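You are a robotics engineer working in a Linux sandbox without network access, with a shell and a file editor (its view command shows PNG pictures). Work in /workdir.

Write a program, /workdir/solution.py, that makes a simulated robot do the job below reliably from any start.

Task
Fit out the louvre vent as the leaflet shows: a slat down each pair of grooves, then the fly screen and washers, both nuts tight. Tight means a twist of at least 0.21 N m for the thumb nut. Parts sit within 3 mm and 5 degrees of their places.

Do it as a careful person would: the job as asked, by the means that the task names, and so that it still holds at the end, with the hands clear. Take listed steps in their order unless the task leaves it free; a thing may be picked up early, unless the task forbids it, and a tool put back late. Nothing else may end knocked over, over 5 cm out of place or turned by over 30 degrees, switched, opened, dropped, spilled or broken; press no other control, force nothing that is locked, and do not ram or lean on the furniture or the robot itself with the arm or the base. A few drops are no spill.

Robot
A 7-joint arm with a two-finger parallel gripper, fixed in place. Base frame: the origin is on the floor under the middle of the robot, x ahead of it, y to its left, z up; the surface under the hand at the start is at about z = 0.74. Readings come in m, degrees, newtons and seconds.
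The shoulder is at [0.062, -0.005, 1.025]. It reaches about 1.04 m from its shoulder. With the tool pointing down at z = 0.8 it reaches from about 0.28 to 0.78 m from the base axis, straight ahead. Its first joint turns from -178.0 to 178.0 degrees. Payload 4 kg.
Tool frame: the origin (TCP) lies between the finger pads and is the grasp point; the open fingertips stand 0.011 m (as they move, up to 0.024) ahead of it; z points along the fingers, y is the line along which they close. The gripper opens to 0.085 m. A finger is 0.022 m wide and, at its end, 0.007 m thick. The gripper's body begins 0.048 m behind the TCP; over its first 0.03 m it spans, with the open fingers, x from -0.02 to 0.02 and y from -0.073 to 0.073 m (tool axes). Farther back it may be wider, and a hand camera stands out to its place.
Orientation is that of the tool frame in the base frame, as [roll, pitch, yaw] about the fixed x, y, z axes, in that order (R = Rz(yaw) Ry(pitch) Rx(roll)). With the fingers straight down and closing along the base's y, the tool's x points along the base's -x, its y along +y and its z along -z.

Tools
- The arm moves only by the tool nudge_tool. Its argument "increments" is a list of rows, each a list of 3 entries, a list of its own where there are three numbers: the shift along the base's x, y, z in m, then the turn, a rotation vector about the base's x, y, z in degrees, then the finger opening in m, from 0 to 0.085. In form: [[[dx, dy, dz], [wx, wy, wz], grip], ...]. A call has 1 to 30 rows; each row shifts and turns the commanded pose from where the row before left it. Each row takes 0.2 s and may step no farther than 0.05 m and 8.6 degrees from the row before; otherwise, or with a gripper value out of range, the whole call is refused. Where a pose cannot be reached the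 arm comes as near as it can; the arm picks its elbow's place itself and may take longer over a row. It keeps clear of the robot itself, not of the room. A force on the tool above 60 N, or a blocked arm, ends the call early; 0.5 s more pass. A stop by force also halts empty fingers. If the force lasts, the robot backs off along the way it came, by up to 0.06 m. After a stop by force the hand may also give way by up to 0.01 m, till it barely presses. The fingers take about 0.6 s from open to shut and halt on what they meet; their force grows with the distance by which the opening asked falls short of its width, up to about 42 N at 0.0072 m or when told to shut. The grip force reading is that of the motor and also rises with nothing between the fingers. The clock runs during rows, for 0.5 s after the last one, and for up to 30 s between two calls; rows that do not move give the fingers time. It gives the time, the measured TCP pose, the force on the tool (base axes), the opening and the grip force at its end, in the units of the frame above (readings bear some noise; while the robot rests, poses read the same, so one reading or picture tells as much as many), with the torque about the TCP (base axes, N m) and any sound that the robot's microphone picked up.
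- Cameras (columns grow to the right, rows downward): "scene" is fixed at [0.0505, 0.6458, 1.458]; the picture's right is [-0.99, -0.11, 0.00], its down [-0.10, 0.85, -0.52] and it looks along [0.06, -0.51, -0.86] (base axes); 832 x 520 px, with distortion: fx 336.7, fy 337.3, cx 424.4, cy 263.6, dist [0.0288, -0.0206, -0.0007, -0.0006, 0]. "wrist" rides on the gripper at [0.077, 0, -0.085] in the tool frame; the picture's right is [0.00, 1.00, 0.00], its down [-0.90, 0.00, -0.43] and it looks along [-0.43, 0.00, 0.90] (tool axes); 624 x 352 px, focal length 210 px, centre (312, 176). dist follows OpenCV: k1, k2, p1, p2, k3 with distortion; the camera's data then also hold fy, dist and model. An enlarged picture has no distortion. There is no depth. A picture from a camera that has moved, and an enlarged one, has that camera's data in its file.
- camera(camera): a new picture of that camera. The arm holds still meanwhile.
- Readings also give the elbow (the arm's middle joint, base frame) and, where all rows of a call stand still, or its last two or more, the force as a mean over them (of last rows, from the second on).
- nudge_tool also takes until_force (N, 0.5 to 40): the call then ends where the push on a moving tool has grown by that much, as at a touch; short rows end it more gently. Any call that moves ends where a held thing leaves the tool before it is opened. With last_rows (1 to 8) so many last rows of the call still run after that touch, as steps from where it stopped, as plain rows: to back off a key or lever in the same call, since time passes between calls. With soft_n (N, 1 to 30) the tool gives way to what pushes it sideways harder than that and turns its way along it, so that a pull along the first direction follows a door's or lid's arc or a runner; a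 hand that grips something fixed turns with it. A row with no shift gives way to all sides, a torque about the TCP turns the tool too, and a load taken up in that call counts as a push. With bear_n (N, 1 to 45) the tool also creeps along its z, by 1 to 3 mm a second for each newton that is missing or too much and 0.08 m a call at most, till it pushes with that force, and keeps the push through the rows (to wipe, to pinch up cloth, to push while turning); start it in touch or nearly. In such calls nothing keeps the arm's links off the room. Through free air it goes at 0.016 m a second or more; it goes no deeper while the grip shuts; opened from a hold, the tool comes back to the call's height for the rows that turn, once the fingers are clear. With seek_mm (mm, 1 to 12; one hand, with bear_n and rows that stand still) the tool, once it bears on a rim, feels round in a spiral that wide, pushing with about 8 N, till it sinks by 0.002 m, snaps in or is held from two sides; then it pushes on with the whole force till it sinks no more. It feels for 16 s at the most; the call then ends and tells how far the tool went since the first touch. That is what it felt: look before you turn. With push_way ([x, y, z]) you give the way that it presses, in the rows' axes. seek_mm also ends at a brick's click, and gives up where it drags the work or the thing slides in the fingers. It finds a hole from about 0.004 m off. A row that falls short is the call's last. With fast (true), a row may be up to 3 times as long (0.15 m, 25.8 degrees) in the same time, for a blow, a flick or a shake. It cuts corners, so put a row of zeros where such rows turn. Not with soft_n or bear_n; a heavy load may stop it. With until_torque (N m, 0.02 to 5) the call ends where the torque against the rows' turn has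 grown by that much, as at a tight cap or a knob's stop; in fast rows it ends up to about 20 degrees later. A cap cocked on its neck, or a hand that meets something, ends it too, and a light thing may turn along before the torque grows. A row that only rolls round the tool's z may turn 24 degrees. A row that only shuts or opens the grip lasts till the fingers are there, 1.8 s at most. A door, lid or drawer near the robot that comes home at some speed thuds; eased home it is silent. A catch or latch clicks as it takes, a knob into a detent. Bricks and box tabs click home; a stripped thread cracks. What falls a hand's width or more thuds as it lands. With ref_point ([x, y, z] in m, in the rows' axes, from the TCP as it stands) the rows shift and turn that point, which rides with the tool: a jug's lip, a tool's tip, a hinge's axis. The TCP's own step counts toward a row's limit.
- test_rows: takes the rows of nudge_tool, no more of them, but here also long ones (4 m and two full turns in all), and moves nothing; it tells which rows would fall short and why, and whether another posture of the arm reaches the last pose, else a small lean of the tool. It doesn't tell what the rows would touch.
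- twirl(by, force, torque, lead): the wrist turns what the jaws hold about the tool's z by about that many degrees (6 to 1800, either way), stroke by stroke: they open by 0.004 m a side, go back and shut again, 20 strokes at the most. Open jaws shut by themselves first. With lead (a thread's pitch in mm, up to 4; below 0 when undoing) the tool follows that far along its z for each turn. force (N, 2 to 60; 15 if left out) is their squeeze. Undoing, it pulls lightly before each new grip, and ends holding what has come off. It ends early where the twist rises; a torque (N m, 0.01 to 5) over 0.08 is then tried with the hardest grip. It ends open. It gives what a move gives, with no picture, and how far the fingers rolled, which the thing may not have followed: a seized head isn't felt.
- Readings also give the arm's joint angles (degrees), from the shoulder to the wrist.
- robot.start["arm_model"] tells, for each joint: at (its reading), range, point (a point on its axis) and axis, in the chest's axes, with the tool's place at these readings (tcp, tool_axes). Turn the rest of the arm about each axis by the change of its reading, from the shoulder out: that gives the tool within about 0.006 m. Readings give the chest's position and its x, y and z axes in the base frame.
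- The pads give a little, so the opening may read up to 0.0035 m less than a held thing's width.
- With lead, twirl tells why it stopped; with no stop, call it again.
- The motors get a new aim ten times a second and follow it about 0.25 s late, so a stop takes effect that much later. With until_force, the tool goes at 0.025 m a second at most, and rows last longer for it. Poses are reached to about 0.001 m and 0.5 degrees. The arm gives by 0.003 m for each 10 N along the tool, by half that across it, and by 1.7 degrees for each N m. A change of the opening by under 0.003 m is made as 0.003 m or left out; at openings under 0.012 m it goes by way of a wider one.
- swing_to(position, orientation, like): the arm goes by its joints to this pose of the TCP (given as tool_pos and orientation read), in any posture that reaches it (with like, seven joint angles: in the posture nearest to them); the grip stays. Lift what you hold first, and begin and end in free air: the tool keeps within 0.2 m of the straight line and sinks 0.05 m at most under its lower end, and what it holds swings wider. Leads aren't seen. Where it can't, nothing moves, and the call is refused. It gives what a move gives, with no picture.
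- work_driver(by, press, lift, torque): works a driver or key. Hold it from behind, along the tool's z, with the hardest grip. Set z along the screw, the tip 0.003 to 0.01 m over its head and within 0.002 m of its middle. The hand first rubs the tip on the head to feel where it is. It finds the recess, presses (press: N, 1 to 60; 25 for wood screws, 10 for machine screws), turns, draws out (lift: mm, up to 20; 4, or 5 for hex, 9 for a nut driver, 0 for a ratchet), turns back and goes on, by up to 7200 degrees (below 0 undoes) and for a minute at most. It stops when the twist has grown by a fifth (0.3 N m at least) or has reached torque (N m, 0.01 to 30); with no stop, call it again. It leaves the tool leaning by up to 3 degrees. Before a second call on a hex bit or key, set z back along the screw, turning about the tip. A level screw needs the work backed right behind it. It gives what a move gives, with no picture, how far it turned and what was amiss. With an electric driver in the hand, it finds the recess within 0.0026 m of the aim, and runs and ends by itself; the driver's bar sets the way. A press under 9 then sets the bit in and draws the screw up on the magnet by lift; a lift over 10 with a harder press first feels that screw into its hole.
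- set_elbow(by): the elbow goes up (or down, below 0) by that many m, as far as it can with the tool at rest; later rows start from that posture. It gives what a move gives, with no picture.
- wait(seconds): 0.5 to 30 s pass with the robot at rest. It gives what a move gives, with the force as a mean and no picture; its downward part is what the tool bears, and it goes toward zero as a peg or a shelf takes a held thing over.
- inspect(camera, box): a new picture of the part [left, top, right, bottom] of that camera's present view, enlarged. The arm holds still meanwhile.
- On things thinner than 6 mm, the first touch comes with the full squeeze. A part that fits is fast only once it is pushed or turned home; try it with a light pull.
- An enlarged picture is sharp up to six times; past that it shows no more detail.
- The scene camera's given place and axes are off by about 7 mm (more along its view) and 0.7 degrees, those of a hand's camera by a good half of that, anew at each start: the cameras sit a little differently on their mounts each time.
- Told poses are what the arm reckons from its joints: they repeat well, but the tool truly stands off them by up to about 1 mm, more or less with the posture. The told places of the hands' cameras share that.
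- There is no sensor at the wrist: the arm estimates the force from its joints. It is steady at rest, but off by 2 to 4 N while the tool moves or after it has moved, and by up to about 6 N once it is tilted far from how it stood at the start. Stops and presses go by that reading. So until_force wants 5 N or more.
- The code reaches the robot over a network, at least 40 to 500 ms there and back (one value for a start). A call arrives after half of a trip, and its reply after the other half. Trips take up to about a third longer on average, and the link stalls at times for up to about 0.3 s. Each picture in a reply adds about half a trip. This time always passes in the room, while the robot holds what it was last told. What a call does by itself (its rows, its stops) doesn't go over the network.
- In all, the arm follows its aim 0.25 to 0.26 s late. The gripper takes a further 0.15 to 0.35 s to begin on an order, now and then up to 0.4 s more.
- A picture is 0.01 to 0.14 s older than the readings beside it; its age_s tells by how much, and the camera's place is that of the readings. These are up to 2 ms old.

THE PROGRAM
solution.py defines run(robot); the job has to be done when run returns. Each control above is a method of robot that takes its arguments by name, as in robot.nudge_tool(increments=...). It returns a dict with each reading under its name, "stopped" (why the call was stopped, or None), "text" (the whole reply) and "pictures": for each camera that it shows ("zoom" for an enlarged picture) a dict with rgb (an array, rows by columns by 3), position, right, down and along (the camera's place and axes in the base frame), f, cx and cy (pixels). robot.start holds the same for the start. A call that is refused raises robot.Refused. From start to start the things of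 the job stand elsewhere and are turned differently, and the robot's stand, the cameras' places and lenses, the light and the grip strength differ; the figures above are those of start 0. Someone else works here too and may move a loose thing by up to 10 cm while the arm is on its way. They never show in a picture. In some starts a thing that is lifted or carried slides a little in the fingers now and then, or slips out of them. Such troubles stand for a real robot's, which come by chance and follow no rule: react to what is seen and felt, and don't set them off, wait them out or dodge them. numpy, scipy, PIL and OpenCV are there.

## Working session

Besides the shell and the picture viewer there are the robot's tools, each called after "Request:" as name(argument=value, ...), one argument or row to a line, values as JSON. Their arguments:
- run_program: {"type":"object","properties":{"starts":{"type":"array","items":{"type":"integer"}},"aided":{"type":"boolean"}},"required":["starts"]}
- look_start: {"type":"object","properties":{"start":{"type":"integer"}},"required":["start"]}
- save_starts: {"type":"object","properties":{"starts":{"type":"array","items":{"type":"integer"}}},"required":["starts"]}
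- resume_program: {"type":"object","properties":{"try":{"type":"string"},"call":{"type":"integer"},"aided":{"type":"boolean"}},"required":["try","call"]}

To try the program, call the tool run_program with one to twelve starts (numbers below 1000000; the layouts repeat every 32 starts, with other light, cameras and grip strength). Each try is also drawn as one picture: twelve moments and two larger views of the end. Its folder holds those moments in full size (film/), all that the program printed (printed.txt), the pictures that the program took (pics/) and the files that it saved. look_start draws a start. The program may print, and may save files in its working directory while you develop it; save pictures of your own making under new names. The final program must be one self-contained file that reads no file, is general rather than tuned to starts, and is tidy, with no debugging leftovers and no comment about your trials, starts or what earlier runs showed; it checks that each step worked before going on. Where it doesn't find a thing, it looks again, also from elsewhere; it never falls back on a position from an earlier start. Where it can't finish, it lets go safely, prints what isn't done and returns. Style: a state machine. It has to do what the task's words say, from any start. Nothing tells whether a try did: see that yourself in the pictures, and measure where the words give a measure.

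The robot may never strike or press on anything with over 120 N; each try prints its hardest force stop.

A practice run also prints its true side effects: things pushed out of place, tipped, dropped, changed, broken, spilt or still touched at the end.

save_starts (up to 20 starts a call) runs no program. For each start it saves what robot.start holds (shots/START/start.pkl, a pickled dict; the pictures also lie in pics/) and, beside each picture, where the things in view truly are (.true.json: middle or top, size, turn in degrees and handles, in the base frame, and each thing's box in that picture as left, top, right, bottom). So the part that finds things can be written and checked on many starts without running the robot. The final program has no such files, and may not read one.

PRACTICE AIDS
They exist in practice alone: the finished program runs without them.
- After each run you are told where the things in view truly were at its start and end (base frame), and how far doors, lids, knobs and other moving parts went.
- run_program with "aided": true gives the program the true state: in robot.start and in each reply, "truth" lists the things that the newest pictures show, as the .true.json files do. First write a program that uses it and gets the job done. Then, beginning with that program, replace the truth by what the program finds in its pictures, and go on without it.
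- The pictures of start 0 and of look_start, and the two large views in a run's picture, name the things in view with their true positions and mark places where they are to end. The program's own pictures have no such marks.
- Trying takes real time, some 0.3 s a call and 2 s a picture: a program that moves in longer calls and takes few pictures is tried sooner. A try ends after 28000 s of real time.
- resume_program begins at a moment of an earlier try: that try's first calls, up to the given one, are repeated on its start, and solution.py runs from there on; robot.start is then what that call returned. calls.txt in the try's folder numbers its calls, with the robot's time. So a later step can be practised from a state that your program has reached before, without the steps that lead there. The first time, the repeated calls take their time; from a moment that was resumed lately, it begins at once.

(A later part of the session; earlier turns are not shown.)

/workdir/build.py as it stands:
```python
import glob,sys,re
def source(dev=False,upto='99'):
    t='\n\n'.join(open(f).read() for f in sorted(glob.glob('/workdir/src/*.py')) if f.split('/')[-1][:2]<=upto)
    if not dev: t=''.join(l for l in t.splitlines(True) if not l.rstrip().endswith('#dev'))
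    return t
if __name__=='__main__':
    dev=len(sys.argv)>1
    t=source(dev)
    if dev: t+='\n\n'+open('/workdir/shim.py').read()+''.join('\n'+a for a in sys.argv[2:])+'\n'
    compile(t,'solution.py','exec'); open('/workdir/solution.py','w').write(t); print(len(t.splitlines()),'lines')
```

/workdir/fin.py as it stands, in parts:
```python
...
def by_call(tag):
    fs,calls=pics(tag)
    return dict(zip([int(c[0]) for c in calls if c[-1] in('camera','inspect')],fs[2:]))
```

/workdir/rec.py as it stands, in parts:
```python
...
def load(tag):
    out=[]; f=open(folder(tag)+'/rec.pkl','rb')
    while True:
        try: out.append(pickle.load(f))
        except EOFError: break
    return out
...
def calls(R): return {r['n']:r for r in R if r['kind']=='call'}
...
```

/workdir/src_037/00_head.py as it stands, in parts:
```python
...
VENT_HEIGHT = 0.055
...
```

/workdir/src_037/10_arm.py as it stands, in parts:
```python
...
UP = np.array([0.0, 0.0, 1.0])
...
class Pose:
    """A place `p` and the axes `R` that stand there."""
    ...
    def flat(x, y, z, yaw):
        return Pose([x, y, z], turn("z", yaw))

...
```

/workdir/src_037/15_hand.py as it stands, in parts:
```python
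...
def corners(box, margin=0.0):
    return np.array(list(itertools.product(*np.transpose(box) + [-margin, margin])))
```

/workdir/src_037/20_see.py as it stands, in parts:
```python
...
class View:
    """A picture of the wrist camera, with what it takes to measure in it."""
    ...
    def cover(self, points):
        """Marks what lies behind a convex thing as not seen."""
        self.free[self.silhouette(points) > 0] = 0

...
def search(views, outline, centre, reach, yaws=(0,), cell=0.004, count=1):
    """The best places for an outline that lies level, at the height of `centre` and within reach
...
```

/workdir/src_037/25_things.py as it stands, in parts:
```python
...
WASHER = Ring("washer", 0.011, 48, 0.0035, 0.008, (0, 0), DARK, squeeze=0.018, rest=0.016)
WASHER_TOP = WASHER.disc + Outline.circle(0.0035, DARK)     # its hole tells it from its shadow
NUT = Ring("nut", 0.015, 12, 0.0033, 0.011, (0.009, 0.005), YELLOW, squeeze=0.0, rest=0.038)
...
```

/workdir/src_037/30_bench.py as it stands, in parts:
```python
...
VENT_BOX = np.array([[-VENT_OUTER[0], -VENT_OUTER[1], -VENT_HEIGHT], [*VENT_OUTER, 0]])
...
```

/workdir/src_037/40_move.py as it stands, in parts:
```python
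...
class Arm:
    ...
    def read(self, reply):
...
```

```bash
cd /workdir; cat src/40_move.py; cat t47.py; ls runs | tail -40
```

```text
# ---------------------------------------------------------------- moving and looking

class Setback(Exception):
    """A step did not go as planned."""


class Arm:
    """The robot's controls, and its latest readings."""

    def __init__(self, robot):
        self.robot = robot
        self.kin = Kinematics(robot.start)
        self.bench = Bench(self.kin.shoulder)
        self.seat = CAMERA                     # where the pictures tell the camera to be, in the tool's axes
        self.mount = np.zeros(6)               # how far it truly sits from there
        self.load = None                       # the held thing: its pose in the tool's axes, and its box
        self.sightings = []                    # the tool's reading and the camera's told pose, for each picture
        self.bias = np.zeros(6)                # from the readings to what the pictures tell
        self.read(robot.start)
        self.grip = min(self.gap, 0.085)
        self.wide = self.view(robot.start["pictures"]["wrist"])

    def read(self, reply):
        self.reading = Pose(reply["tool_pos"], turn("xyz", reply["orientation"]))
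        self.pose = Pose(self.reading.p + self.bias[:3], from_rotvec(self.bias[3:]) @ self.reading.R)
        self.joints = np.array(reply["joint angles"])
        self.gap = reply["finger_gap"]
        self.force = np.array(reply["contact_force"])
        self.stopped = reply["stopped"]
        if self.load and (self.gap < self.grip + 0.0005 or "left the tool" in (self.stopped or "")):
            self.load = None
            raise Setback("the part slipped out of the fingers")
        return not self.stopped

    # -- short straight moves; each tells whether it ran to its end

    def step(self, shift, spin=(0, 0, 0), stride=0.012, **options):
        count = int(max(1, np.ceil(np.linalg.norm(shift) / stride), np.ceil(np.linalg.norm(spin) / 5)))
        row = [(np.array(shift) / count).tolist(), (np.array(spin) / count).tolist(), float(self.grip)]
        return all(self.read(self.robot.nudge_tool(increments=[row] * min(30, count - done), **options))
                   for done in range(0, count, 30))

    def move(self, goal, share=1.0, **options):
        shift, spin = goal.p - self.pose.p, rotvec(goal.R @ self.pose.R.T)
        return self.step(share * shift, share * spin, **options) and self.is_at(goal)

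    def is_at(self, goal):
        return np.linalg.norm(goal.p - self.pose.p) < 0.005 and np.linalg.norm(rotvec(goal.R @ self.pose.R.T)) < 3

    def settle(self, goal, within=0.0003, point=(0, 0, 0)):
        """Works off what friction leaves of a move, until a point of the tool is where it should be."""
        for _ in range(6):
            if (np.linalg.norm(goal.out(point) - self.pose.out(point)) < within
                    and np.linalg.norm(rotvec(goal.R @ self.pose.R.T)) < within * 800):
                break
            if not self.move(goal, 0.6):
                return False
        return True

    def bear_down(self, force):
        """Presses down on what is under the tool, and goes on pressing."""
        rows = [[[0, 0, 0], [0, 0, 0], float(self.grip)]] * 15
        return self.read(self.robot.nudge_tool(increments=rows, bear_n=force, push_way=[0, 0, -1]))

    def jaws(self, opening):
        self.grip = opening
        self.step((0, 0, 0))
        if abs(self.gap - opening) > 0.0015:
            self.read(self.robot.wait(seconds=0.5))

    def release(self, opening):
        self.load = None
        self.jaws(opening)

    @property
    def held(self):
        """Where the held thing is."""
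        return self.pose * self.load[0]

    def hold(self, pose, box=None):
        """Notes where the held thing is found to be."""
        self.load = (self.pose.inverse() * pose, self.load[1] if box is None else box)

    def carrying(self, pose):
        """The tool's pose that puts the held thing at a pose."""
        return pose * self.load[0].inverse()

    # -- long moves

    def clearance(self, pose, points):
        """Room round the hand and its load at a pose."""
        room = self.bench.clearance(pose, hand_boxes(self.gap), points)
        if self.load:
            room = min(room, self.bench.clearance(pose * self.load[0], self.load[1][None], points))
        return room

    def detours(self, goal):
        """Rows of poses toward a goal: straight, then ever higher, and nearer to or farther from the robot."""
        first, last = (Rotation.from_matrix(pose.R * [1, -1, -1]).as_euler("ZXY", degrees=True)
                       for pose in (self.pose, goal))
        change = wrap(last - first)
        for lift, out in [(0, 0), (0.03, 0), (0.03, 0.04), (0.07, 0), (0.07, 0.06), (0.07, -0.06), (0.13, 0),
                          (0.13, 0.09), (0.13, -0.1), (0.2, 0), (0.2, -0.15), (0.3, -0.1)]:
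            for swept in (change + [full, 0, 0] for full in (0, -360, 360) if abs(change[0] + full) < 420):
                extent = np.abs(swept).max() / 25 + np.linalg.norm(goal.p - self.pose.p) / 0.2
                shares = np.linspace(0, 1, 4 + int(extent))
                if lift:
                    shares = np.r_[0, np.linspace(0.03, 0.97, len(shares)), 1]
                poses = []
                for share in shares[1:-1]:
                    p = self.pose.p + share * (goal.p - self.pose.p) + lift * UP
                    poses.append(Pose(p + out * np.sin(np.pi * share) * along_bearing(self.kin.azimuth(p)),
                                      turn("ZXY", first + share * swept) * [1, -1, -1]))
                yield [self.pose, *poses, goal]

    def smoothest(self, poses, beyond):
        """The postures through a row of poses that turn the joints least and end well, with their cost."""
        ways, costs = [[self.joints]], np.zeros(1)
        for pose in poses:
            q, slack = self.kin.choices(pose, *(beyond if pose is poses[-1] else ()))
            jump = np.abs(q[:, None] - [way[-1] for way in ways])
            total = np.where(jump.max(2) < 60, costs + 0.02 * jump.sum(2), np.inf)
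            ways = [ways[i] + [posture] for i, posture in zip(total.argmin(1), q)]
            costs = np.where(slack > 2, total.min(1) + 0.3 * np.maximum(8 - slack, 0), np.inf)
        costs -= self.kin.merit(np.minimum(slack, 12) if self.load else slack)      # no long way round with a load
        return costs.min(), ways[costs.argmin()]

    def direct_ways(self, goal, *beyond):
        """Rows of poses and their postures that keep the hand more or less as it is, the smoothest first."""
        ways = [(*self.smoothest(poses[1:], beyond), poses) for poses in self.detours(goal)]
        return [(poses, way) for cost, way, poses in sorted(ways, key=lambda way: way[0]) if np.isfinite(cost)]

    def winding_ways(self, goal, *beyond):
        """Rows in which each joint turns evenly while the arm rears up, for a wrist that has to turn over."""
        last, slack = self.kin.posture(goal, *beyond)
        shares = np.linspace(0, 1, 6 + int(np.abs(last - self.joints).max() / 30))
        for rear in (10, 20, 30, 45) if slack > 2 else ():
            way = self.joints + np.outer(shares, last - self.joints)
            way[1:-1, [1, 3]] -= rear * np.array([1, 0.5])
            yield [*map(self.kin.tool, way[:-1]), goal], way

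    def route(self, goal, ways):
        """The stops along the first of some ways on which the hand and its load have room, or None."""
        points = self.bench.points()
        rooms = [self.clearance(pose, points) for pose in (self.pose, goal)]

        def needed(q):
            """Near the ends of the way, little more room is asked for than there is."""
            ends = zip((way[0], way[-1]), rooms)
            return min(0.025, *(room - 0.004 + 0.0004 * np.abs(q - end).max() for end, room in ends))

        def is_clear(a, b):
            return np.abs(b - a).max() < 60 and all(
                self.clearance(self.kin.tool(q), points) > needed(q)
                for q in np.linspace(a, b, 3 + int(np.abs(b - a).max() / 3))[1:])

        for poses, way in ways:
            if all(map(is_clear, way, way[1:])):
                stops = [0]
                for i in range(1, len(way) - 1):
                    if not is_clear(way[stops[-1]], way[i + 1]):
                        stops.append(i)
                return [(poses[i], way[i]) for i in stops[1:] + [-1]]
        return None

    def travel(self, goal, *beyond):
        """Goes through free air to a pose, in a posture that also suits the poses beyond it."""
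        route = self.route(goal, itertools.chain(self.direct_ways(goal, *beyond), self.winding_ways(goal, *beyond)))
        if not route:
            raise Setback("no clear way to the next place")
        self.follow(route)

    def follow(self, route):
        for pose, q in route:
            self.swing(pose, q)
        note("travel", pose.p, "q", np.round(q).astype(int), "legs", len(route), "off", int(abs(self.joints - q).max()))  #dev

    def swing(self, goal, posture):
        angles = Rotation.from_matrix(goal.R).as_euler("xyz", degrees=True)
        try:
            arrived = self.read(self.robot.swing_to(position=goal.p.tolist(), orientation=angles.tolist(),
                                                    like=posture.tolist()))
        except self.robot.Refused:
            note("swing refused", self.joints, posture)  #dev
            arrived = self.move(goal, stride=0.025)
        if not (arrived and self.is_at(goal)):
            raise Setback("a move was cut short")

    # -- pictures

    def view_from(self, point, distance, heading, tilt=0.0):
        """The tool's pose from which a point shows above the fingers, `tilt` degrees off straight down."""
        axes = hand_axes(heading, CAMERA_LEAN + tilt - 14)
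        return Pose(point - distance * hand_axes(heading, tilt)[:, 2] - axes @ CAMERA.p, axes)

    def can_stand(self, pose):
        return self.kin.posture(pose)[1] > 8 and self.clearance(pose, self.bench.points()) > 0.03

    def try_look(self, pose, ways):
        route = self.can_stand(pose) and self.route(pose, ways(pose))
        if not route:
            return None
        self.follow(route)
        return self.look()

    def look_at(self, point, distance, *headings):
        """Goes to where the camera looks down on a point as nearly as it can, and takes a picture."""
        outward = self.kin.azimuth(point)
        for ways, tilt, heading in itertools.product((self.direct_ways, self.winding_ways), (0, 10, -10, 20, -20, 30),
                                                     (*headings, outward)):
            view = self.try_look(self.view_from(point, distance, heading, tilt), ways)
            if view:
                return view
        raise Setback("no place to look from")

    def look_round(self, point, distance):
        """Pictures of a point from the left, from the right, from this side and from as far over as may be."""
        views, outward = [], self.kin.azimuth(point)
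        for choices in ([(-75, 25), (-55, 28), (-35, 32)], [(0, -12), (0, 0), (0, 10), (0, 18)],
                        [(0, 32), (0, 22), (0, -25)], [(75, 25), (55, 28), (35, 32)]):
            poses = [self.view_from(point, distance, outward + turned, tilt) for turned, tilt in choices]
            views += itertools.islice(filter(None, (self.try_look(pose, self.direct_ways) for pose in poses)), 1)
        return views or [self.look_at(point, distance)]

    def view(self, picture, blur=0.7):
        """Takes in a picture. All places are reckoned as the pictures tell them, the tool's too."""
        view = View(picture, self.mount, self.gap, blur, self.seat)
        self.pose = view.tool
        self.sightings.append((self.reading, view.told))
        pairs = [(reading * self.seat, told) for reading, told in self.sightings]
        self.bias = np.median([np.r_[told.p - read.p, rotvec(told.R @ read.R.T)] for read, told in pairs], 0)
        note("view", view=view)  #dev
        return view

    def find_seat(self):
        """Of the gap between readings and pictures, the part that turns with the hand is the camera's seat."""
        axes = np.vstack([np.c_[reading.R, np.eye(3, 2)] for reading, _ in self.sightings])
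        gaps = np.concatenate([told.p - reading.out(CAMERA.p) for reading, told in self.sightings])
        self.seat = CAMERA.shifted(np.linalg.lstsq(axes, gaps, rcond=None)[0][:3])
        note("seat", (self.seat.p - CAMERA.p) * 1e3)  #dev

    def look(self, blur=0.7):
        return self.view(self.robot.camera(camera="wrist")["pictures"]["wrist"], blur)

    def zoom(self, point, times=6.0):
        """An enlarged picture round a point."""
        half = self.wide.size / times / 2
        camera = (self.pose * self.seat).adjusted(self.mount)
        middle = np.clip(self.wide.project(point, camera), half, self.wide.size - half)
        box = np.round([*(middle - half), *(middle + half)]).astype(int).tolist()
        return self.view(self.robot.inspect(camera="wrist", box=box)["pictures"]["zoom"])
"""the final file, fed a recorded try, has to make the same calls with the same arguments"""
import sys,numpy as np,runpy,rec
from replay import Fake,End
class Same(Fake):
    worst=0.0
    def __getattr__(s,name):
        inner=Fake.__getattr__(s,name)
        def flat(v): return [x for e in v for x in flat(e)] if isinstance(v,(list,tuple)) else [v]
        def call(**kw):
            if s.i<len(s.R) and s.R[s.i]['name']==name:
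                a,b=(flat([k[n] for n in sorted(k)]) for k in (kw,s.R[s.i]['kw']))
                if len(a)!=len(b): raise End('other rows at %d'%s.i)
                Same.worst=max([Same.worst]+[abs(x-y) for x,y in zip(a,b) if not isinstance(x,str)])
            return inner(**kw)
        return call
r=Same(rec.load(sys.argv[1]))
try: runpy.run_path('/workdir/solution.py')['run'](r)
except End as e: print('END',e)
print(sys.argv[1],'calls',r.i,'of',len(r.R),'largest difference',Same.worst)
031_start99
032_start100
032_start101
032_start102
032_start103
032_start104
032_start105
032_start106
032_start107
032_start108
032_start109
032_start110
032_start111
033_start103
034_start103
035_start109
036_start112
036_start113
036_start114
036_start115
036_start116
036_start117
036_start118
036_start119
036_start120
036_start121
036_start122
036_start123
037_start124
037_start125
037_start126
037_start127
037_start128
037_start129
037_start130
037_start131
037_start132
037_start133
037_start134
037_start135
```

```bash
cd /workdir; ls runs/037_start131 runs/036_start119 | head -40; cat rec.py; ls shots | head -80 | tr '\n' ' '; ls shots/3 shots/3/pics; cat shim.py; du -sh runs
```

```text
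runs/036_start119:
calls.txt
film
film.png
log.txt
pics
printed.txt
rec.pkl
solution.py

runs/037_start131:
calls.txt
film
film.png
pics
printed.txt
solution.py
"""helpers to read a run's record"""
import pickle,glob,sys,cv2,numpy as np
import build
G={}
exec(build.source(False),G); globals().update({k:v for k,v in G.items() if not k.startswith('__')})
def folder(tag):
    return '/workdir/runs/'+tag
def load(tag):
    out=[]; f=open(folder(tag)+'/rec.pkl','rb')
    while True:
        try: out.append(pickle.load(f))
        except EOFError: break
    return out
def pic(c):
    ps=c['reply']['pictures']
    p=ps.get('zoom') or ps.get('wrist') or ps.get('scene')
    return dict(p,rgb=cv2.imdecode(p['rgb'],1)) if p else None
def calls(R): return {r['n']:r for r in R if r['kind']=='call'}
def sheet(ims,cols,out,sc=1.0):
    ims=[cv2.resize(i,None,fx=sc,fy=sc,interpolation=cv2.INTER_AREA if sc<1 else cv2.INTER_CUBIC) for i in ims]
    h=max(i.shape[0] for i in ims); w=max(i.shape[1] for i in ims); rows=-(-len(ims)//cols)
    S=np.zeros((rows*h,cols*w,3),np.uint8)
    for k,i in enumerate(ims): S[k//cols*h:k//cols*h+i.shape[0],k%cols*w:k%cols*w+i.shape[1]]=i
    cv2.imwrite(out,S[...,::-1])
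def overlay(R,n,fits=True,last=True):
    c=calls(R)[n]; p=pic(c); im=p['rgb'].copy()
    if fits:
        F=[r for r in R if r['kind']=='fit' and any(v[0]==n for v in r['views'])]
        for r in (F[-1:] if last else F):
            v=[v for v in r['views'] if v[0]==n][-1]
            pts=Pose(*r['pose']).out(r['outline'][0]); s=Pose(v[1],v[2]).into(pts)
            px=p['f']*s[:,:2]/np.maximum(s[:,2:],0.005)+[p['cx']-0.5,p['cy']-0.5]
            free=np.unpackbits(v[3])[:im.shape[0]*im.shape[1]].reshape(im.shape[:2])
            for x,y in px:
                if 0<=x<im.shape[1]-1 and 0<=y<im.shape[0]-1: im[int(round(y)),int(round(x))]=(0,255,255) if free[int(y),int(x)] else (255,0,255)
    cv2.putText(im,str(n),(5,18),0,0.6,(255,255,0),2)
    return im
if __name__=='__main__':
    a=sys.argv[1:]; R=load(a[0]); opts=[x for x in a[1:] if x.startswith('-')]; ns=[int(x) for x in a[1:] if not x.startswith('-')]
    ims=[overlay(R,n,'-raw' not in opts,'-all' not in opts) for n in ns]
    sheet(ims,1 if len(ims)==1 else 2 if len(ims)<=6 else 3,'/workdir/v1.png',2 if len(ims)==1 else 1.2 if len(ims)<=6 else 0.9)
0 1 10 11 12 13 14 15 16 17 18 19 2 20 21 22 23 24 25 26 27 28 29 3 30 31 4 5 6 7 8 9 shots/3:
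pics
start.pkl

shots/3/pics:
000_scene.json
000_scene.png
000_scene.true.json
000_wrist.json
000_wrist.png
000_wrist.true.json
# ---- development logging
import pickle, time, traceback, sys
_L={'f':None,'t':0,'n':0,'views':0,'rec':None}
def _s(a):
    if isinstance(a,np.ndarray): return '['+' '.join(_s(x) for x in a)+']'
    if isinstance(a,(list,tuple)): return '('+' '.join(_s(x) for x in a)+')'
    if isinstance(a,(float,np.floating)): return '%.4f'%a if abs(a)<1 and _L.get('fine') else '%.2f'%a
    return str(a)
def note(*a,view=None,fit=None):
    if _L['f'] is None: return
    if view is not None: view.n=_L['n']; return
    _L['fine']=a[0] not in('fit',)
    if fit is not None:
        a=a+('views',[v.n for v in fit[0]][-4:],sys._getframe(2).f_code.co_name)
        o=fit[1]; pickle.dump(dict(kind='fit',n=_L['n'],views=[(v.n,v.camera.p,v.camera.R,np.packbits(v.free>0)) for v in fit[0]],outline=(o.points,o.ways,o.colour,o.drop),pose=(fit[2].p,fit[2].R),text=' '.join(map(_s,a))),_L['rec'])
    _L['f'].write('%d %.0fs '%(_L['n'],_L['t'])+' '.join(map(_s,a))+'\n'); _L['f'].flush()
class _Spy:
    def __init__(s,r):
        s._r=r; s.start=r.start; s.Refused=r.Refused; s.old=[]
        if _L.get('resume'):
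            tag,upto=_L['resume']; f=open('/workdir/runs/%s/rec.pkl'%tag,'rb')
            while True:
                try: e=pickle.load(f)
                except EOFError: break
                if e['kind']=='call' and e['n']<=upto or e['kind']=='refused' and e['n']<upto: s.old.append(e)
            s.start=s._dec(s.old.pop(0))
        s._keep('start',{},s.start)
    def _dec(s,e):
        if e['kind']=='refused': raise s.Refused(e['text'])
        d=dict(e['reply']); d['pictures']={c:dict(p,rgb=cv2.imdecode(p['rgb'],1)) for c,p in d['pictures'].items()}; return d
    def _call(s,name,kw):
        if not s.old: return getattr(s._r,name)(**kw)
        e=s.old.pop(0)
        if e['name']!=name: raise RuntimeError('diverged at %d: %s instead of %s'%(e['n'],name,e['name']))
        return s._dec(e)
    def _keep(s,name,kw,rep):
        d={k:v for k,v in rep.items() if k!='pictures'}
        d['pictures']={c:dict(p,rgb=cv2.imencode('.png',np.asarray(p['rgb']))[1]) for c,p in (rep.get('pictures') or {}).items()}
        _L['t']=rep.get('time_s',_L['t'])
        pickle.dump(dict(kind='call',n=_L['n'],name=name,kw=kw,reply=d),_L['rec']); _L['rec'].flush()
        if rep.get('stopped'): note('  stop:',name,rep['stopped'][:150])
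    def __getattr__(s,name):
        def call(**kw):
            _L['n']+=1
            try: rep=s._call(name,kw)
            except s._r.Refused as e:
                _L['n']-=1; note('  REFUSED',name,str(e)[:150]); pickle.dump(dict(kind='refused',n=_L['n'],name=name,kw=kw,text=str(e)),_L['rec']); raise
            s._keep(name,kw,rep); return rep
        return call
_run=run
def run(robot):
    _L['f']=open('log.txt','w'); _L['rec']=open('rec.pkl','wb'); t=time.time()
    try: _run(_Spy(robot))
    except Exception: tb=traceback.format_exc(); note('CRASH',tb); print(tb[-300:])
    note('END real',time.time()-t,'cpu',time.process_time())
    _L['f'].close(); _L['rec'].close()
def dev_hook(job,state,trouble):
    if 'slipped' in str(trouble):
        arm=job.arm; p=arm.pose.p.copy(); note('DROP at',p,'lifted',p-job.taken_at.p,job.fitting.__name__)
        if _L.get('stop_on_drop',False): return None
    return state
_picked=Job.picked_up
def _picked_up(job,fitting,lift):
    state=_picked(job,fitting,lift); _L['lifts']=_L.get('lifts',0)+1
    d=_L.get('drop',{}).get(_L['lifts'])
    if d:
        arm=job.arm; A=job.rack.R if job.rack and fitting.__name__.endswith('slat') else job.vent.R
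        k=(np.sign(A[:,1]@job.vent.R[:,0]) if A is not job.vent.R else 1)**np.array([1,1,0])
        for sh,sp in d:
            if len(sh)==4: arm.step(job.vent.out(sh[:3])-arm.held.p,stride=0.02); sh=(0,0,0)
            arm.step(A@np.array(sh)*k,A@np.array(sp)*k,stride=0.02)
        arm.release(0.05); raise Setback('slipped (test)')
    return state
Job.picked_up=_picked_up
_choose=Job.choose_step
def choose_step(job):
    if _L.get('skip'): job.seated=6
    if job.seated>=_L.get('stop_at',99) or _L.get('lifts',0)>=_L.get('max_lifts',999) and not job.arm.load and not job.checking: return None
    return _choose(job)
Job.choose_step=choose_step
_take=Job.take_ring
def take_ring(job):
    T=_L.get('topple',{}); k=job.kind
    if T.get(k.name):
        T[k.name]-=1; name,ring=job.next_ring(); job.rings[name]=(k,ring*Pose(-k.head*UP,turn('x',180))); job.setbacks=0
        return job.right_ring
    return _take(job)
Job.take_ring=take_ring
17G	runs
```

```bash
cd /workdir; cat shots/3/pics/000_scene.true.json | head -c 2500; echo; ls runs | sed 's/_start.*//' | sort | uniq -c | tr '\n' ' '; cat runs/037_start131/pics/$(ls runs/037_start131/pics | grep json | sed -n 5p); ls runs/037_start131/pics | head; df -h /workdir | tail -1; grep -n "mount\|STATE find_rings" runs/036_start119/log.txt
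```

```text
{"time_s": 0.0, "things": [{"name": "louvre slat", "centre": [0.345, 0.493, 0.775], "size": [0.204, 0.006, 0.054], "yaw": -97.0, "tilt": 0, "foot_top_z": [0.748, 0.802], "box": [262, 379, 378, 450]}, {"name": "louvre slat", "centre": [0.391, 0.487, 0.775], "size": [0.204, 0.006, 0.054], "yaw": -97.0, "tilt": 0, "foot_top_z": [0.748, 0.802], "box": [255, 359, 368, 427]}, {"name": "louvre slat", "centre": [0.437, 0.482, 0.775], "size": [0.204, 0.006, 0.054], "yaw": -97.0, "tilt": 0, "foot_top_z": [0.748, 0.802], "box": [250, 341, 358, 405]}, {"name": "louvre slat", "centre": [0.482, 0.476, 0.775], "size": [0.204, 0.006, 0.054], "yaw": -97.0, "tilt": 0, "foot_top_z": [0.748, 0.802], "box": [244, 324, 350, 385]}, {"name": "louvre slat", "centre": [0.528, 0.471, 0.775], "size": [0.204, 0.006, 0.054], "yaw": -97.0, "tilt": 0, "foot_top_z": [0.748, 0.802], "box": [239, 308, 343, 365]}, {"name": "louvre slat", "centre": [0.574, 0.465, 0.775], "size": [0.204, 0.006, 0.054], "yaw": -97.0, "tilt": 0, "foot_top_z": [0.748, 0.802], "box": [234, 293, 335, 348]}, {"name": "fly screen", "centre": [0.436, -0.137, 0.755], "size": [0.25, 0.25, 0.03], "yaw": -92.0, "tilt": 0, "foot_top_z": [0.74, 0.77], "box": [458, 204, 590, 300]}, {"name": "rubber washer", "centre": [0.757, -0.087, 0.744], "size": [0.022, 0.022, 0.008], "yaw": 150.0, "tilt": 0, "foot_top_z": [0.74, 0.748], "box": [431, 191, 439, 198]}, {"name": "rubber washer", "centre": [0.604, -0.092, 0.744], "size": [0.022, 0.022, 0.008], "yaw": -78.0, "tilt": 0, "foot_top_z": [0.74, 0.748], "box": [464, 216, 473, 223]}, {"name": "thumb nut", "centre": [0.716, -0.231, 0.748], "size": [0.03, 0.03, 0.016], "yaw": -160.0, "tilt": 0, "foot_top_z": [0.74, 0.756], "box": [473, 177, 483, 186]}, {"name": "thumb nut", "centre": [0.608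, -0.245, 0.748], "size": [0.03, 0.03, 0.016], "yaw": -163.0, "tilt": 0, "foot_top_z": [0.74, 0.756], "box": [500, 192, 510, 202]}, {"name": "louvre frame", "centre": [0.45, 0.15, 0.782], "size": [0.26, 0.3, 0.085], "yaw": -90.0, "tilt": 0, "foot_top_z": [0.74, 0.825], "box": [355, 223, 525, 373]}]}
      1 003       1 004       1 005       1 006      12 007       1 008       1 009       1 010       2 011       6 012      12 013      12 014       2 015       2 016       2 017       2 018       2 019       2 020       2 021       2 022      12 023       6 024      12 025      12 026      12 027      12 028       2 029       4 030       4 031      12 032       1 033       1 034       1 035      12 036      12 037 {"position": [0.3782, 0.2703, 1.0397], "right": [-0.8563, -0.5165, -0.0033], "down": [-0.4965, 0.8247, -0.2708], "along": [0.1425, -0.2303, -0.9627], "f": 210.4, "cx": 312.0, "cy": 176.0, "age_s": 0.027}000_scene.json
000_scene.png
000_wrist.json
000_wrist.png
003_wrist.json
003_wrist.png
009_wrist.json
009_wrist.png
014_wrist.json
014_wrist.png
/dev/vda        252G   19G   63G  23% /
21:28 54s mount [2.16 0.5888 -2.72 -0.0831 0.2546 -0.0375] vent [0.4495 0.0992 0.7948] 0.0173 10
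335:478 884s STATE find_rings
408:501 912s STATE find_rings
```

```bash
cd /workdir; grep -n "def hide_known" -A16 src/60_job.py; cat src/30_bench.py; cat replay.py; sed -n 335,345p runs/036_start119/log.txt
```

```text
253:    def hide_known(self, view):
254-        view.cover(self.vent.out(corners(VENT_BOX)))
255-        return self.hide_leaflet(view)
256-
257-    # -- slats
258-
259-    def note_slat(self, slats, pose):
260-        name = f"slat loose {len(self.racked) + len(self.strays)}"
261-        slats[name] = pose
262-        self.bench.put(name, pose, SLAT_BODY)
263-
264-    def red_patches(self, views):
265-        return RedPatches([self.hide_leaflet(view) for view in views], self.bench.named("slat"), self.vent)
266-
267-    def find_slats(self):
268-        """Looks for slats in the rack and then, if some are missing, all round."""
269-        arm, bench = self.arm, self.bench
# ---------------------------------------------------------------- what stands on the bench

def grid(low, high, step=0.006):
    """Points that fill a box."""
    axes = [np.linspace(a, b, 1 + int(np.ceil((b - a) / step))) for a, b in zip(low, high)]
    return np.stack(np.meshgrid(*axes), -1).reshape(-1, 3)


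def vent_body():
    (u, v), (inner_u, inner_v) = VENT_OUTER, VENT_INNER
    top = grid((-u, -v, 0), (u, v, 0))
    rim = Outline.rectangle(VENT_OUTER, ANY).points
    return np.vstack([top[(abs(top[:, 0]) > inner_u) | (abs(top[:, 1]) > inner_v)],
                      Outline.rectangle(VENT_INNER, ANY).points, rim - 0.02 * UP, rim - 0.04 * UP]
                     + [grid((-0.003, v - 0.003, 0), (0.003, v + 0.003, STUD_HEIGHT)) for v in STUD_V])


def rack_body():
    """From the table under its middle, with x along the slats."""
    x, y = RACK_HALF
    rail = grid((RAIL_SPAN[0], -y, RACK_FLOOR), (RAIL_SPAN[1], y, RAIL_HEIGHT), 0.01)
    return np.vstack([grid((-x, -y, RACK_FLOOR), (x, y, RACK_FLOOR), 0.009), rail, rail * [-1, 1, 1]])


VENT_BODY, RACK_BODY = vent_body(), rack_body()
VENT_BOX = np.array([[-VENT_OUTER[0], -VENT_OUTER[1], -VENT_HEIGHT], [*VENT_OUTER, 0]])
SLAT_BOX = np.array([[-SLAT_HALF, -SLAT_THICK / 2, -SLAT_WIDE], [SLAT_HALF, SLAT_THICK / 2, 0]])
SLAT_BODY, SLAT_CORNERS = grid(*SLAT_BOX), corners(SLAT_BOX)
SLAT_FACE = Pose([0, SLAT_THICK / 2, -SLAT_WIDE / 2], turn("x", -90))      # the middle of a face, z out of it
SLAT_FACE_BOX = np.array([[-SLAT_HALF, -SLAT_WIDE / 2, -SLAT_THICK], [SLAT_HALF, SLAT_WIDE / 2, 0]])
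SCREEN_BOX = np.array([[-SCREEN_HALF, -SCREEN_HALF, -SCREEN_THICK], [SCREEN_HALF, SCREEN_HALF, 0]])
SCREEN_BARS = [np.array([[x0, y0, -SCREEN_THICK], [x1, y1, 0.0]]) for x0, y0, x1, y1 in [
    (-0.125, -0.125, 0.125, -0.103), (-0.125, 0.103, 0.125, 0.125), (-0.125, -0.008, 0.125, 0.008),
    (-0.125, -0.125, -0.107, 0.125), (0.107, -0.125, 0.125, 0.125)]]
HANDLE_BOX = np.array([[-HANDLE_HALF[0], -HANDLE_HALF[1], 0], [*HANDLE_HALF, HANDLE_HEIGHT]])
SCREEN_BODY = np.vstack([grid(low * [1, 1, 0], high) for low, high in SCREEN_BARS] + [grid(*HANDLE_BOX)])
LEAFLET_BODY = grid((0, -LEAFLET_HALF, 0), (0, LEAFLET_HALF, LEAFLET_LENGTH), 0.012) @ turn("y", LEAFLET_LEAN).T


class Bench:
    """The things found so far, as points that the hand keeps clear of."""

    def __init__(self, shoulder):
        self.table = TABLE_Z
        ring = Outline.circle(0.05, ANY).points[::3] + shoulder
        self.bodies = {"robot": np.vstack([ring + z * UP for z in np.arange(-0.28, 0.06, 0.02)])}

    def put(self, name, pose, body):
        self.bodies[name] = pose.out(body)

    def remove(self, prefix):
        self.bodies = {name: body for name, body in self.bodies.items() if not name.startswith(prefix)}

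    def named(self, prefix):
        return [body for name, body in self.bodies.items() if name.startswith(prefix)]

    def points(self, *ignored):
        return np.vstack([body for name, body in self.bodies.items() if name not in ignored])

    def clearance(self, pose, boxes, points, table=True):
        """How far boxes that ride with a pose stay from the points and, if asked, the table."""
        local = pose.into(points).astype(np.float32)
        local = local[((local > boxes.min((0, 1)) - 0.05) & (local < boxes.max((0, 1)) + 0.05)).all(1)]
        middle, half = boxes.mean(1), (boxes[:, 1] - boxes[:, 0]) / 2
        outside = np.maximum(abs(local[:, None] - middle.astype(np.float32)) - half.astype(np.float32), 0)
        nearest = np.sqrt(np.min(np.einsum("nbk,nbk->nb", outside, outside), initial=0.05 ** 2))
        lowest = np.min(pose.out(middle)[:, 2] - half @ abs(pose.R[2]))
        return min(nearest, lowest - self.table) if table else nearest
"""replays a run's replies into the present source; drops into the handler on divergence"""
import sys,pickle,cv2,numpy as np,build,rec,os
class End(BaseException): pass
class Fake:
    class Refused(Exception): pass
    def __init__(s,R,upto=None):
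        s.R=[r for r in R if r['kind'] in('call','refused')]; s.i=1; s.start=s.dec(s.R[0]); s.upto=upto
    def dec(s,r):
        d=dict(r['reply']); d['pictures']={c:dict(p,rgb=cv2.imdecode(p['rgb'],1)) for c,p in d['pictures'].items()}; return d
    def __getattr__(s,name):
        def call(**kw):
            if s.i>=len(s.R): raise End('end of record at %s'%name)
            r=s.R[s.i]; s.i+=1
            if s.upto and r['n']>s.upto: raise End('upto')
            if r['name']!=name: raise End('diverged at %d: %s instead of %s'%(r['n'],name,r['name']))
            if r['kind']=='refused': raise s.Refused(r['text'])
            return s.dec(r)
        return call
def replay(tag,upto=None,extra=''):
    G={}; exec(compile(build.source(True)+'\n\n'+open('/workdir/shim.py').read()+'\n'+extra,'sol','exec'),G)
    R=rec.load(tag); os.makedirs('/tmp/rp',exist_ok=True); os.chdir('/tmp/rp')
    try: G['run'](Fake(R,upto))
    except End as e: print('END',e)
    G['_L']['f'].close(); G['_L']['rec'].close(); os.chdir('/workdir')
    return G
if __name__=='__main__':
    replay(sys.argv[1],int(sys.argv[2]) if len(sys.argv)>2 else None)
478 884s STATE find_rings
479 886s travel [0.5613 0.0177 1.00] q [2 20 0 91 0 57 0] legs 1 off 0
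481 886s fit [-0.60 0.62 0.00 0.00 0.00 0.00] sup 0.96 100 doubt [0.04 0.04 0.00 0.00 0.00 0.00] views (481) resting
481 886s fit [0.00 0.49 -0.32 1.52 0.00 0.00] sup 0.18 22 doubt [0.00 0.23 0.08 0.85 0.00 0.00] views (481) resting
481 886s fit [0.00 0.33 -0.98 2.20 0.00 0.00] sup 0.19 23 doubt [0.00 0.17 0.09 0.86 0.00 0.00] views (481) resting
481 886s fit [0.00 -0.51 -2.20 -1.58 0.00 0.00] sup 0.21 24 doubt [0.00 0.11 0.08 1.05 0.00 0.00] views (481) resting
481 886s fit [0.00 -1.04 -2.70 7.32 0.00 0.00] sup 0.15 18 doubt [0.00 0.12 0.10 1.17 0.00 0.00] views (481) resting
481 886s fit [0.00 -1.45 -2.03 -1.04 0.00 0.00] sup 0.21 25 doubt [0.00 0.18 0.08 0.97 0.00 0.00] views (481) resting
481 886s fit [0.00 -0.55 -1.61 -6.31 0.00 0.00] sup 0.24 28 doubt [0.00 0.23 0.08 0.79 0.00 0.00] views (481) resting
481 886s ring washer 0.9615 100 [0.6445 0.1223 0.7477] [0.0000 0.0000 1.00]
482 889s travel [0.5463 -0.2074 1.00] q [-23 24 0 86 0 59 0] legs 1 off 0
```

```bash
cd /workdir; cat > ringset.py <<'E'
"""wide views of the first ring search of recorded tries -> ringset.pkl"""
import glob,os,re,json,pickle,cv2,numpy as np,rec,fin
out=[]
def truth(start):
    T=json.load(open('/workdir/shots/%d/pics/000_scene.true.json'%(start%32)))['things']
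    return {k:[t['centre'] for t in T if k in t['name']] for k in('washer','nut','frame')}
for d in sorted(glob.glob('runs/0[23]*_start*')):
    tag=os.path.basename(d)
    if int(tag[:3])<23 or not os.path.exists(d+'/rec.pkl'): continue
    L=open(d+'/log.txt').read().split('\n')
    m=[re.match(r'\d+ \d+s mount \[(.*?)\] vent \[(.*?)\] (\S+)',l) for l in L]; m=[x for x in m if x]
    st=[i for i,l in enumerate(L) if 'STATE find_rings' in l]
    if not m or not st: continue
    mount=np.array(m[-1][1].split(),float); vp=np.array(m[-1][2].split(),float); yaw=float(m[-1][3])
    a=int(L[st[0]].split()[0]); nxt=[l for l in L[st[0]+1:] if 'STATE' in l]
    b=int(nxt[0].split()[0]) if nxt else 10**6
    got=[re.match(r'\d+ \d+s ring (\w+) (\S+) (\d+) \[(.*?)\]',l) for l in L[st[0]:] if l and l[0].isdigit() and int(l.split()[0])<=b]
    got=[(g[1],float(g[2]),int(g[3]),np.array(g[4].split(),float)) for g in got if g]
    C=rec.calls(rec.load(tag))
    V=[(n,dict(C[n]['reply']['pictures']['wrist']),C[n]['reply']['finger_gap']) for n in range(a+1,b+1) if n in C and C[n]['name']=='camera']
    start=int(tag.split('start')[1])
    out.append(dict(tag=tag,mount=mount,vent=(vp,yaw),views=V,got=got,truth=truth(start)))
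    print(tag,len(V),len(got),flush=True)
P=fin.by_call('037_start131'); V=[]
for n in (467,469,474,476,488,491,499):
    j=json.load(open(P[n][:-3]+'json')); V.append((n,dict(j,rgb=cv2.imencode('.png',cv2.imread(P[n])[...,::-1])[1]),0.03))
out.append(dict(tag='037_start131',mount=np.zeros(6),vent=(np.array([0.45,0.15,0.795]),0.0),views=V,got=[],truth=truth(131)))
pickle.dump(out,open('ringset.pkl','wb'))
E
time python ringset.py | awk '{printf "%s:%s/%s ",$1,$2,$3}'
```

```text
Traceback (most recent call last):
  File "/workdir/ringset.py", line 20, in <module>
    V=[(n,dict(C[n]['reply']['pictures']['wrist']),C[n]['reply']['finger_gap']) for n in range(a+1,b+1) if n in C and C[n]['name']=='camera']
                                                   ~~~~~~~~~~~~~^^^^^^^^^^^^^^
KeyError: 'finger_gap'

real	0m1.080s
user	0m0.833s
sys	0m0.173s
```

```bash
cd /workdir; sed -i "s/C\[n\]\['reply'\]\['finger_gap'\]/[C[k]['reply']['finger_gap'] for k in sorted(C) if k<=n and 'finger_gap' in C[k]['reply']][-1]/" ringset.py; time python ringset.py | awk '{printf "%s:%s/%s ",$1,$2,$3}'
```

```text
023_start32:2/4 023_start34:2/5 023_start35:2/5 023_start36:2/7 023_start37:1/4 023_start38:2/4 023_start39:2/5 023_start40:2/5 023_start41:2/4 023_start42:3/5 024_start32:2/4 024_start33:2/5 024_start37:1/4 024_start39:2/7 024_start40:2/6 024_start43:2/5 026_start56:3/5 026_start57:5/8 026_start58:2/4 026_start59:1/4 026_start60:1/4 026_start61:2/4 026_start62:2/4 026_start63:1/4 026_start64:8/37 026_start65:2/5 026_start66:2/5 026_start67:2/4 027_start76:2/4 027_start77:5/16 027_start78:2/5 027_start79:2/4 027_start80:2/7 027_start81:2/4 027_start82:1/4 027_start83:5/9 027_start84:3/4 027_start85:2/4 027_start86:2/4 027_start87:8/40 028_start88:3/5 028_start89:5/8 028_start90:2/5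 028_start91:1/4 028_start92:1/4 028_start93:2/5 028_start94:2/6 028_start95:1/6 028_start96:2/5 028_start97:2/6 028_start98:2/5 028_start99:2/4 029_start90:2/4 029_start96:2/4 030_start90:2/4 030_start91:1/4 030_start96:2/5 030_start97:2/6 031_start80:2/5 031_start87:2/6 031_start96:2/4 031_start99:2/4 036_start112:2/4 036_start113:2/4 036_start114:1/4 036_start115:5/8 036_start116:2/4 036_start117:2/5 036_start118:2/4 036_start119:2/4 036_start120:3/4 036_start121:5/8 036_start122:2/6 036_start123:1/4 
real	0m12.009s
user	0m7.321s
sys	0m2.803s
```

```bash
cd /workdir; cat > t48.py <<'E'
"""scores and ranks of the true washers and nuts in the wide views"""
import pickle,sys,numpy as np,cv2
from rec import *
D=pickle.load(open('ringset.pkl','rb'))
SP=[(0.17,-0.08),(0.15,-0.33),(-0.02,-0.3),(0.17,0.15),(0.3,-0.35),(0,0.3),(-0.1,-0.5)]
def views(d):
    vent=Pose.flat(*d['vent'][0],d['vent'][1])
    for (n,p,gap),(u,v) in zip(d['views'],SP):
        view=View(dict(p,rgb=cv2.imdecode(p['rgb'],1)),d['mount'],gap); view.cover(vent.out(corners(VENT_BOX)))
        yield n,view,vent.out([u,v,-VENT_HEIGHT])
def rank(found,c):
    for i,(s,p) in enumerate(found):
        if np.linalg.norm((p.p-c)[:2])<0.013: return s,i
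    return 0,99
if __name__=='__main__':
    for d in D:
        row=[]
        res={}
        for n,view,spot in views(d):
            for key,kind,o,cell in(('top',WASHER,WASHER_TOP,0.0015),('disc',WASHER,WASHER.disc,0.002),('nut',NUT,NUT.disc,0.002)):
                f=search([view],o,spot+kind.height*UP,0.25,cell=cell,count=30)
                for i,c in enumerate(d['truth'][kind.name]):
                    s,r=rank(f,np.array(c))
                    if s>res.get((key,i),(0,99))[0]: res[key,i]=(s,r)
        print(d['tag'].replace('start',''),'lev %3d'%view.level,' | '.join(k+' '+' '.join('%.2f/%d'%res.get((k,i),(0,99)) for i in(0,1)) for k in('top','disc','nut')),flush=True)
E
time python t48.py
```

```text
023_32 lev 156 top 0.53/0 0.69/0 | disc 0.80/0 0.78/0 | nut 0.92/0 0.91/0
023_34 lev 130 top 0.58/1 0.61/0 | disc 0.79/1 0.79/0 | nut 0.91/1 0.92/0
023_35 lev 113 top 0.60/1 0.70/0 | disc 0.67/1 0.79/0 | nut 0.91/0 0.88/1
023_36 lev 134 top 0.67/0 0.61/0 | disc 0.64/1 0.68/0 | nut 0.91/0 0.90/1
023_37 lev 105 top 0.65/1 0.68/0 | disc 0.71/0 0.71/1 | nut 0.90/1 0.94/0
023_38 lev 169 top 0.66/0 0.62/1 | disc 0.78/0 0.74/1 | nut 0.89/1 0.90/0
023_39 lev 144 top 0.62/0 0.56/1 | disc 0.71/0 0.62/1 | nut 0.88/0 0.87/1
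023_40 lev 164 top 0.61/0 0.47/1 | disc 0.77/0 0.73/1 | nut 0.74/1 0.88/0
023_41 lev 182 top 0.65/0 0.52/2 | disc 0.79/0 0.78/0 | nut 0.86/0 0.85/1
023_42 lev 186 top 0.77/0 0.72/0 | disc 0.82/0 0.77/1 | nut 0.84/0 0.92/0
024_32 lev 156 top 0.71/0 0.69/0 | disc 0.79/0 0.77/0 | nut 0.92/0 0.91/0
024_33 lev 153 top 0.67/1 0.72/0 | disc 0.77/1 0.77/0 | nut 0.90/0 0.92/0
024_37 lev 100 top 0.64/1 0.67/0 | disc 0.72/1 0.72/0 | nut 0.91/1 0.94/0
024_39 lev 134 top 0.60/0 0.56/1 | disc 0.70/0 0.62/0 | nut 0.87/1 0.87/0
024_40 lev 161 top 0.63/0 0.62/1 | disc 0.77/0 0.72/1 | nut 0.74/1 0.89/0
024_43 lev 149 top 0.64/1 0.66/0 | disc 0.77/1 0.78/0 | nut 0.92/0 0.92/0
026_56 lev 111 top 0.70/0 0.61/1 | disc 0.74/0 0.65/2 | nut 0.88/0 0.89/0
026_57 lev 163 top 0.47/3 0.73/0 | disc 0.74/1 0.80/0 | nut 0.91/0 0.89/1
026_58 lev 117 top 0.71/1 0.73/0 | disc 0.72/1 0.76/0 | nut 0.87/0 0.77/0
026_59 lev 116 top 0.62/1 0.68/0 | disc 0.68/1 0.79/0 | nut 0.88/1 0.91/0
026_60 lev 107 top 0.62/1 0.69/0 | disc 0.69/1 0.73/0 | nut 0.80/1 0.88/0
026_61 lev 123 top 0.66/0 0.67/0 | disc 0.69/0 0.71/0 | nut 0.89/0 0.88/0
026_62 lev 117 top 0.57/1 0.68/0 | disc 0.55/4 0.76/0 | nut 0.92/0 0.90/0
026_63 lev 137 top 0.61/0 0.58/1 | disc 0.74/0 0.74/1 | nut 0.86/1 0.87/0
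026_64 lev 130 top 0.71/0 0.53/0 | disc 0.71/0 0.61/0 | nut 0.91/0 0.90/0
026_65 lev 167 top 0.68/0 0.65/0 | disc 0.77/1 0.78/0 | nut 0.90/1 0.91/0
026_66 lev 148 top 0.66/0 0.66/1 | disc 0.77/1 0.77/0 | nut 0.89/0 0.88/1
026_67 lev 143 top 0.58/1 0.72/0 | disc 0.62/1 0.78/0 | nut 0.90/0 0.87/1
027_76 lev 117 top 0.59/0 0.65/0 | disc 0.63/1 0.74/0 | nut 0.89/0 0.86/1
027_77 lev 143 top 0.56/0 0.61/0 | disc 0.56/1 0.75/0 | nut 0.89/0 0.90/0
027_78 lev 148 top 0.53/1 0.61/0 | disc 0.75/0 0.74/0 | nut 0.90/0 0.89/1
027_79 lev 178 top 0.67/0 0.67/0 | disc 0.77/0 0.72/0 | nut 0.91/0 0.91/0
027_80 lev 128 top 0.64/1 0.71/0 | disc 0.64/1 0.75/0 | nut 0.88/1 0.92/0
027_81 lev 190 top 0.65/0 0.53/2 | disc 0.80/0 0.76/1 | nut 0.86/1 0.91/0
027_82 lev 153 top 0.63/0 0.59/1 | disc 0.71/1 0.72/0 | nut 0.85/1 0.89/0
027_83 lev 107 top 0.60/0 0.65/0 | disc 0.61/1 0.73/0 | nut 0.87/0 0.88/0
027_84 lev 121 top 0.54/0 0.64/0 | disc 0.65/0 0.76/1 | nut 0.88/0 0.90/0
027_85 lev 177 top 0.54/2 0.60/0 | disc 0.71/1 0.75/0 | nut 0.90/0 0.87/1
027_86 lev 160 top 0.65/0 0.67/0 | disc 0.70/1 0.83/0 | nut 0.87/1 0.88/0
027_87 lev 153 top 0.64/0 0.61/0 | disc 0.61/0 0.61/0 | nut 0.90/1 0.90/0
028_88 lev 163 top 0.73/0 0.63/0 | disc 0.80/0 0.71/1 | nut 0.91/0 0.92/0
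028_89 lev 170 top 0.47/2 0.69/0 | disc 0.77/0 0.82/0 | nut 0.91/0 0.91/1
028_90 lev 109 top 0.67/1 0.70/0 | disc 0.62/1 0.70/0 | nut 0.89/0 0.86/0
028_91 lev 136 top 0.57/1 0.67/0 | disc 0.62/1 0.75/0 | nut 0.86/1 0.90/0
028_92 lev 112 top 0.58/1 0.66/0 | disc 0.69/1 0.69/0 | nut 0.81/1 0.87/0
028_93 lev 129 top 0.66/0 0.66/1 | disc 0.70/0 0.72/0 | nut 0.84/0 0.88/0
028_94 lev 104 top 0.61/1 0.72/0 | disc 0.60/3 0.78/1 | nut 0.94/0 0.91/0
028_95 lev 100 top 0.53/1 0.56/0 | disc 0.52/5 0.75/0 | nut 0.86/1 0.90/0
028_96 lev  87 top 0.60/0 0.51/0 | disc 0.61/0 0.49/2 | nut 0.91/0 0.90/1
028_97 lev 134 top 0.56/1 0.68/0 | disc 0.58/2 0.67/0 | nut 0.87/0 0.90/0
028_98 lev 128 top 0.64/1 0.65/0 | disc 0.66/0 0.73/0 | nut 0.90/1 0.92/0
028_99 lev 216 top 0.66/1 0.67/0 | disc 0.73/1 0.82/0 | nut 0.86/1 0.90/0
029_90 lev 114 top 0.67/1 0.71/0 | disc 0.64/0 0.69/0 | nut 0.90/0 0.86/0
029_96 lev  96 top 0.62/0 0.53/0 | disc 0.61/0 0.50/2 | nut 0.91/0 0.91/1
030_90 lev 120 top 0.68/1 0.72/0 | disc 0.63/1 0.71/0 | nut 0.90/0 0.87/0
030_91 lev 121 top 0.61/1 0.66/0 | disc 0.63/1 0.76/0 | nut 0.87/1 0.91/0
030_96 lev  88 top 0.58/0 0.52/0 | disc 0.65/0 0.50/3 | nut 0.91/0 0.91/0
030_97 lev 128 top 0.58/1 0.70/0 | disc 0.56/2 0.68/0 | nut 0.87/0 0.90/0
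031_80 lev 132 top 0.60/1 0.71/0 | disc 0.64/1 0.76/0 | nut 0.88/1 0.93/0
031_87 lev 140 top 0.66/0 0.56/0 | disc 0.63/0 0.58/0 | nut 0.90/1 0.90/0
031_96 lev  85 top 0.61/0 0.49/0 | disc 0.63/0 0.49/3 | nut 0.91/0 0.91/0
031_99 lev 223 top 0.61/1 0.67/0 | disc 0.73/1 0.82/0 | nut 0.84/1 0.89/0
036_112 lev 105 top 0.71/0 0.70/0 | disc 0.71/1 0.76/0 | nut 0.89/1 0.92/0
036_113 lev 120 top 0.69/0 0.60/1 | disc 0.74/0 0.65/1 | nut 0.87/0 0.89/0
036_114 lev 106 top 0.58/1 0.65/0 | disc 0.58/1 0.62/0 | nut 0.87/1 0.88/0
036_115 lev 151 top 0.58/0 0.63/0 | disc 0.74/0 0.76/0 | nut 0.90/0 0.91/0
036_116 lev 130 top 0.57/1 0.67/0 | disc 0.59/1 0.75/1 | nut 0.85/0 0.87/0
036_117 lev 154 top 0.59/1 0.67/0 | disc 0.63/1 0.73/0 | nut 0.93/0 0.86/1
036_118 lev 165 top 0.52/1 0.70/0 | disc 0.70/1 0.82/0 | nut 0.87/1 0.90/0
036_119 lev 146 top 0.66/0 0.63/0 | disc 0.73/0 0.73/0 | nut 0.91/0 0.90/1
036_120 lev 133 top 0.67/0 0.55/0 | disc 0.76/0 0.61/4 | nut 0.87/0 0.87/0
036_121 lev 116 top 0.64/0 0.70/0 | disc 0.64/1 0.76/0 | nut 0.87/0 0.89/0
036_122 lev 119 top 0.61/1 0.63/0 | disc 0.62/0 0.64/0 | nut 0.89/0 0.85/0
036_123 lev 148 top 0.59/1 0.64/0 | disc 0.65/1 0.78/0 | nut 0.83/1 0.90/0
037_131 lev 130 top 0.64/0 0.72/0 | disc 0.68/0 0.79/0 | nut 0.91/0 0.89/1
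real	0m24.656s
user	0m22.373s
sys	0m2.769s
```

```bash
cd /workdir; sed -n 244,256p src/60_job.py; grep -n "leaflet\|LEAFLET" src/*.py | grep -v "^src/25"; python build.py dev "_L['skip']=1"
```

```text
        self.set_vent(fit.pose)

    def hide_leaflet(self, view):
        """Leaves the leaflet with its pictures out of a search."""
        if self.leaflet:
            points = self.bench.bodies["leaflet"]
            view.cover(points[view.depth(points) > 0.02])
        return view

    def hide_known(self, view):
        view.cover(self.vent.out(corners(VENT_BOX)))
        return self.hide_leaflet(view)

src/00_head.py:45:LEAFLET_HALF = 0.21
src/00_head.py:46:LEAFLET_LENGTH = 0.30
src/00_head.py:47:LEAFLET_LEAN = 28.0
src/30_bench.py:37:LEAFLET_BODY = grid((0, -LEAFLET_HALF, 0), (0, LEAFLET_HALF, LEAFLET_LENGTH), 0.012) @ turn("y", LEAFLET_LEAN).T
src/60_job.py:22:        self.vent = self.leaflet = self.rack = self.screen = None
src/60_job.py:175:    def find_leaflet(self, views):
src/60_job.py:177:        found = search(views, LEAFLET, behind, 0.2, self.vent.yaw + np.arange(-30, 31, 2), count=3)
src/60_job.py:178:        fit = found and best_fit(views, LEAFLET, [pose for _, pose in found], LEVEL, 8)
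src/60_job.py:180:            self.leaflet = fit.pose
src/60_job.py:181:            self.bench.put("leaflet", fit.pose, LEAFLET_BODY)
src/60_job.py:187:        self.find_leaflet(views[-1:])
src/60_job.py:206:        self.find_leaflet(views)
src/60_job.py:246:    def hide_leaflet(self, view):
src/60_job.py:247:        """Leaves the leaflet with its pictures out of a search."""
src/60_job.py:248:        if self.leaflet:
src/60_job.py:249:            points = self.bench.bodies["leaflet"]
src/60_job.py:255:        return self.hide_leaflet(view)
src/60_job.py:265:        return RedPatches([self.hide_leaflet(view) for view in views], self.bench.named("slat"), self.vent)
src/60_job.py:275:        views = [self.hide_leaflet(view) for view in arm.look_round(top, 0.36)]
src/60_job.py:566:            view = self.hide_leaflet(arm.look_at(self.vent.out([0, v, 0]), 0.45))
2102 lines
```

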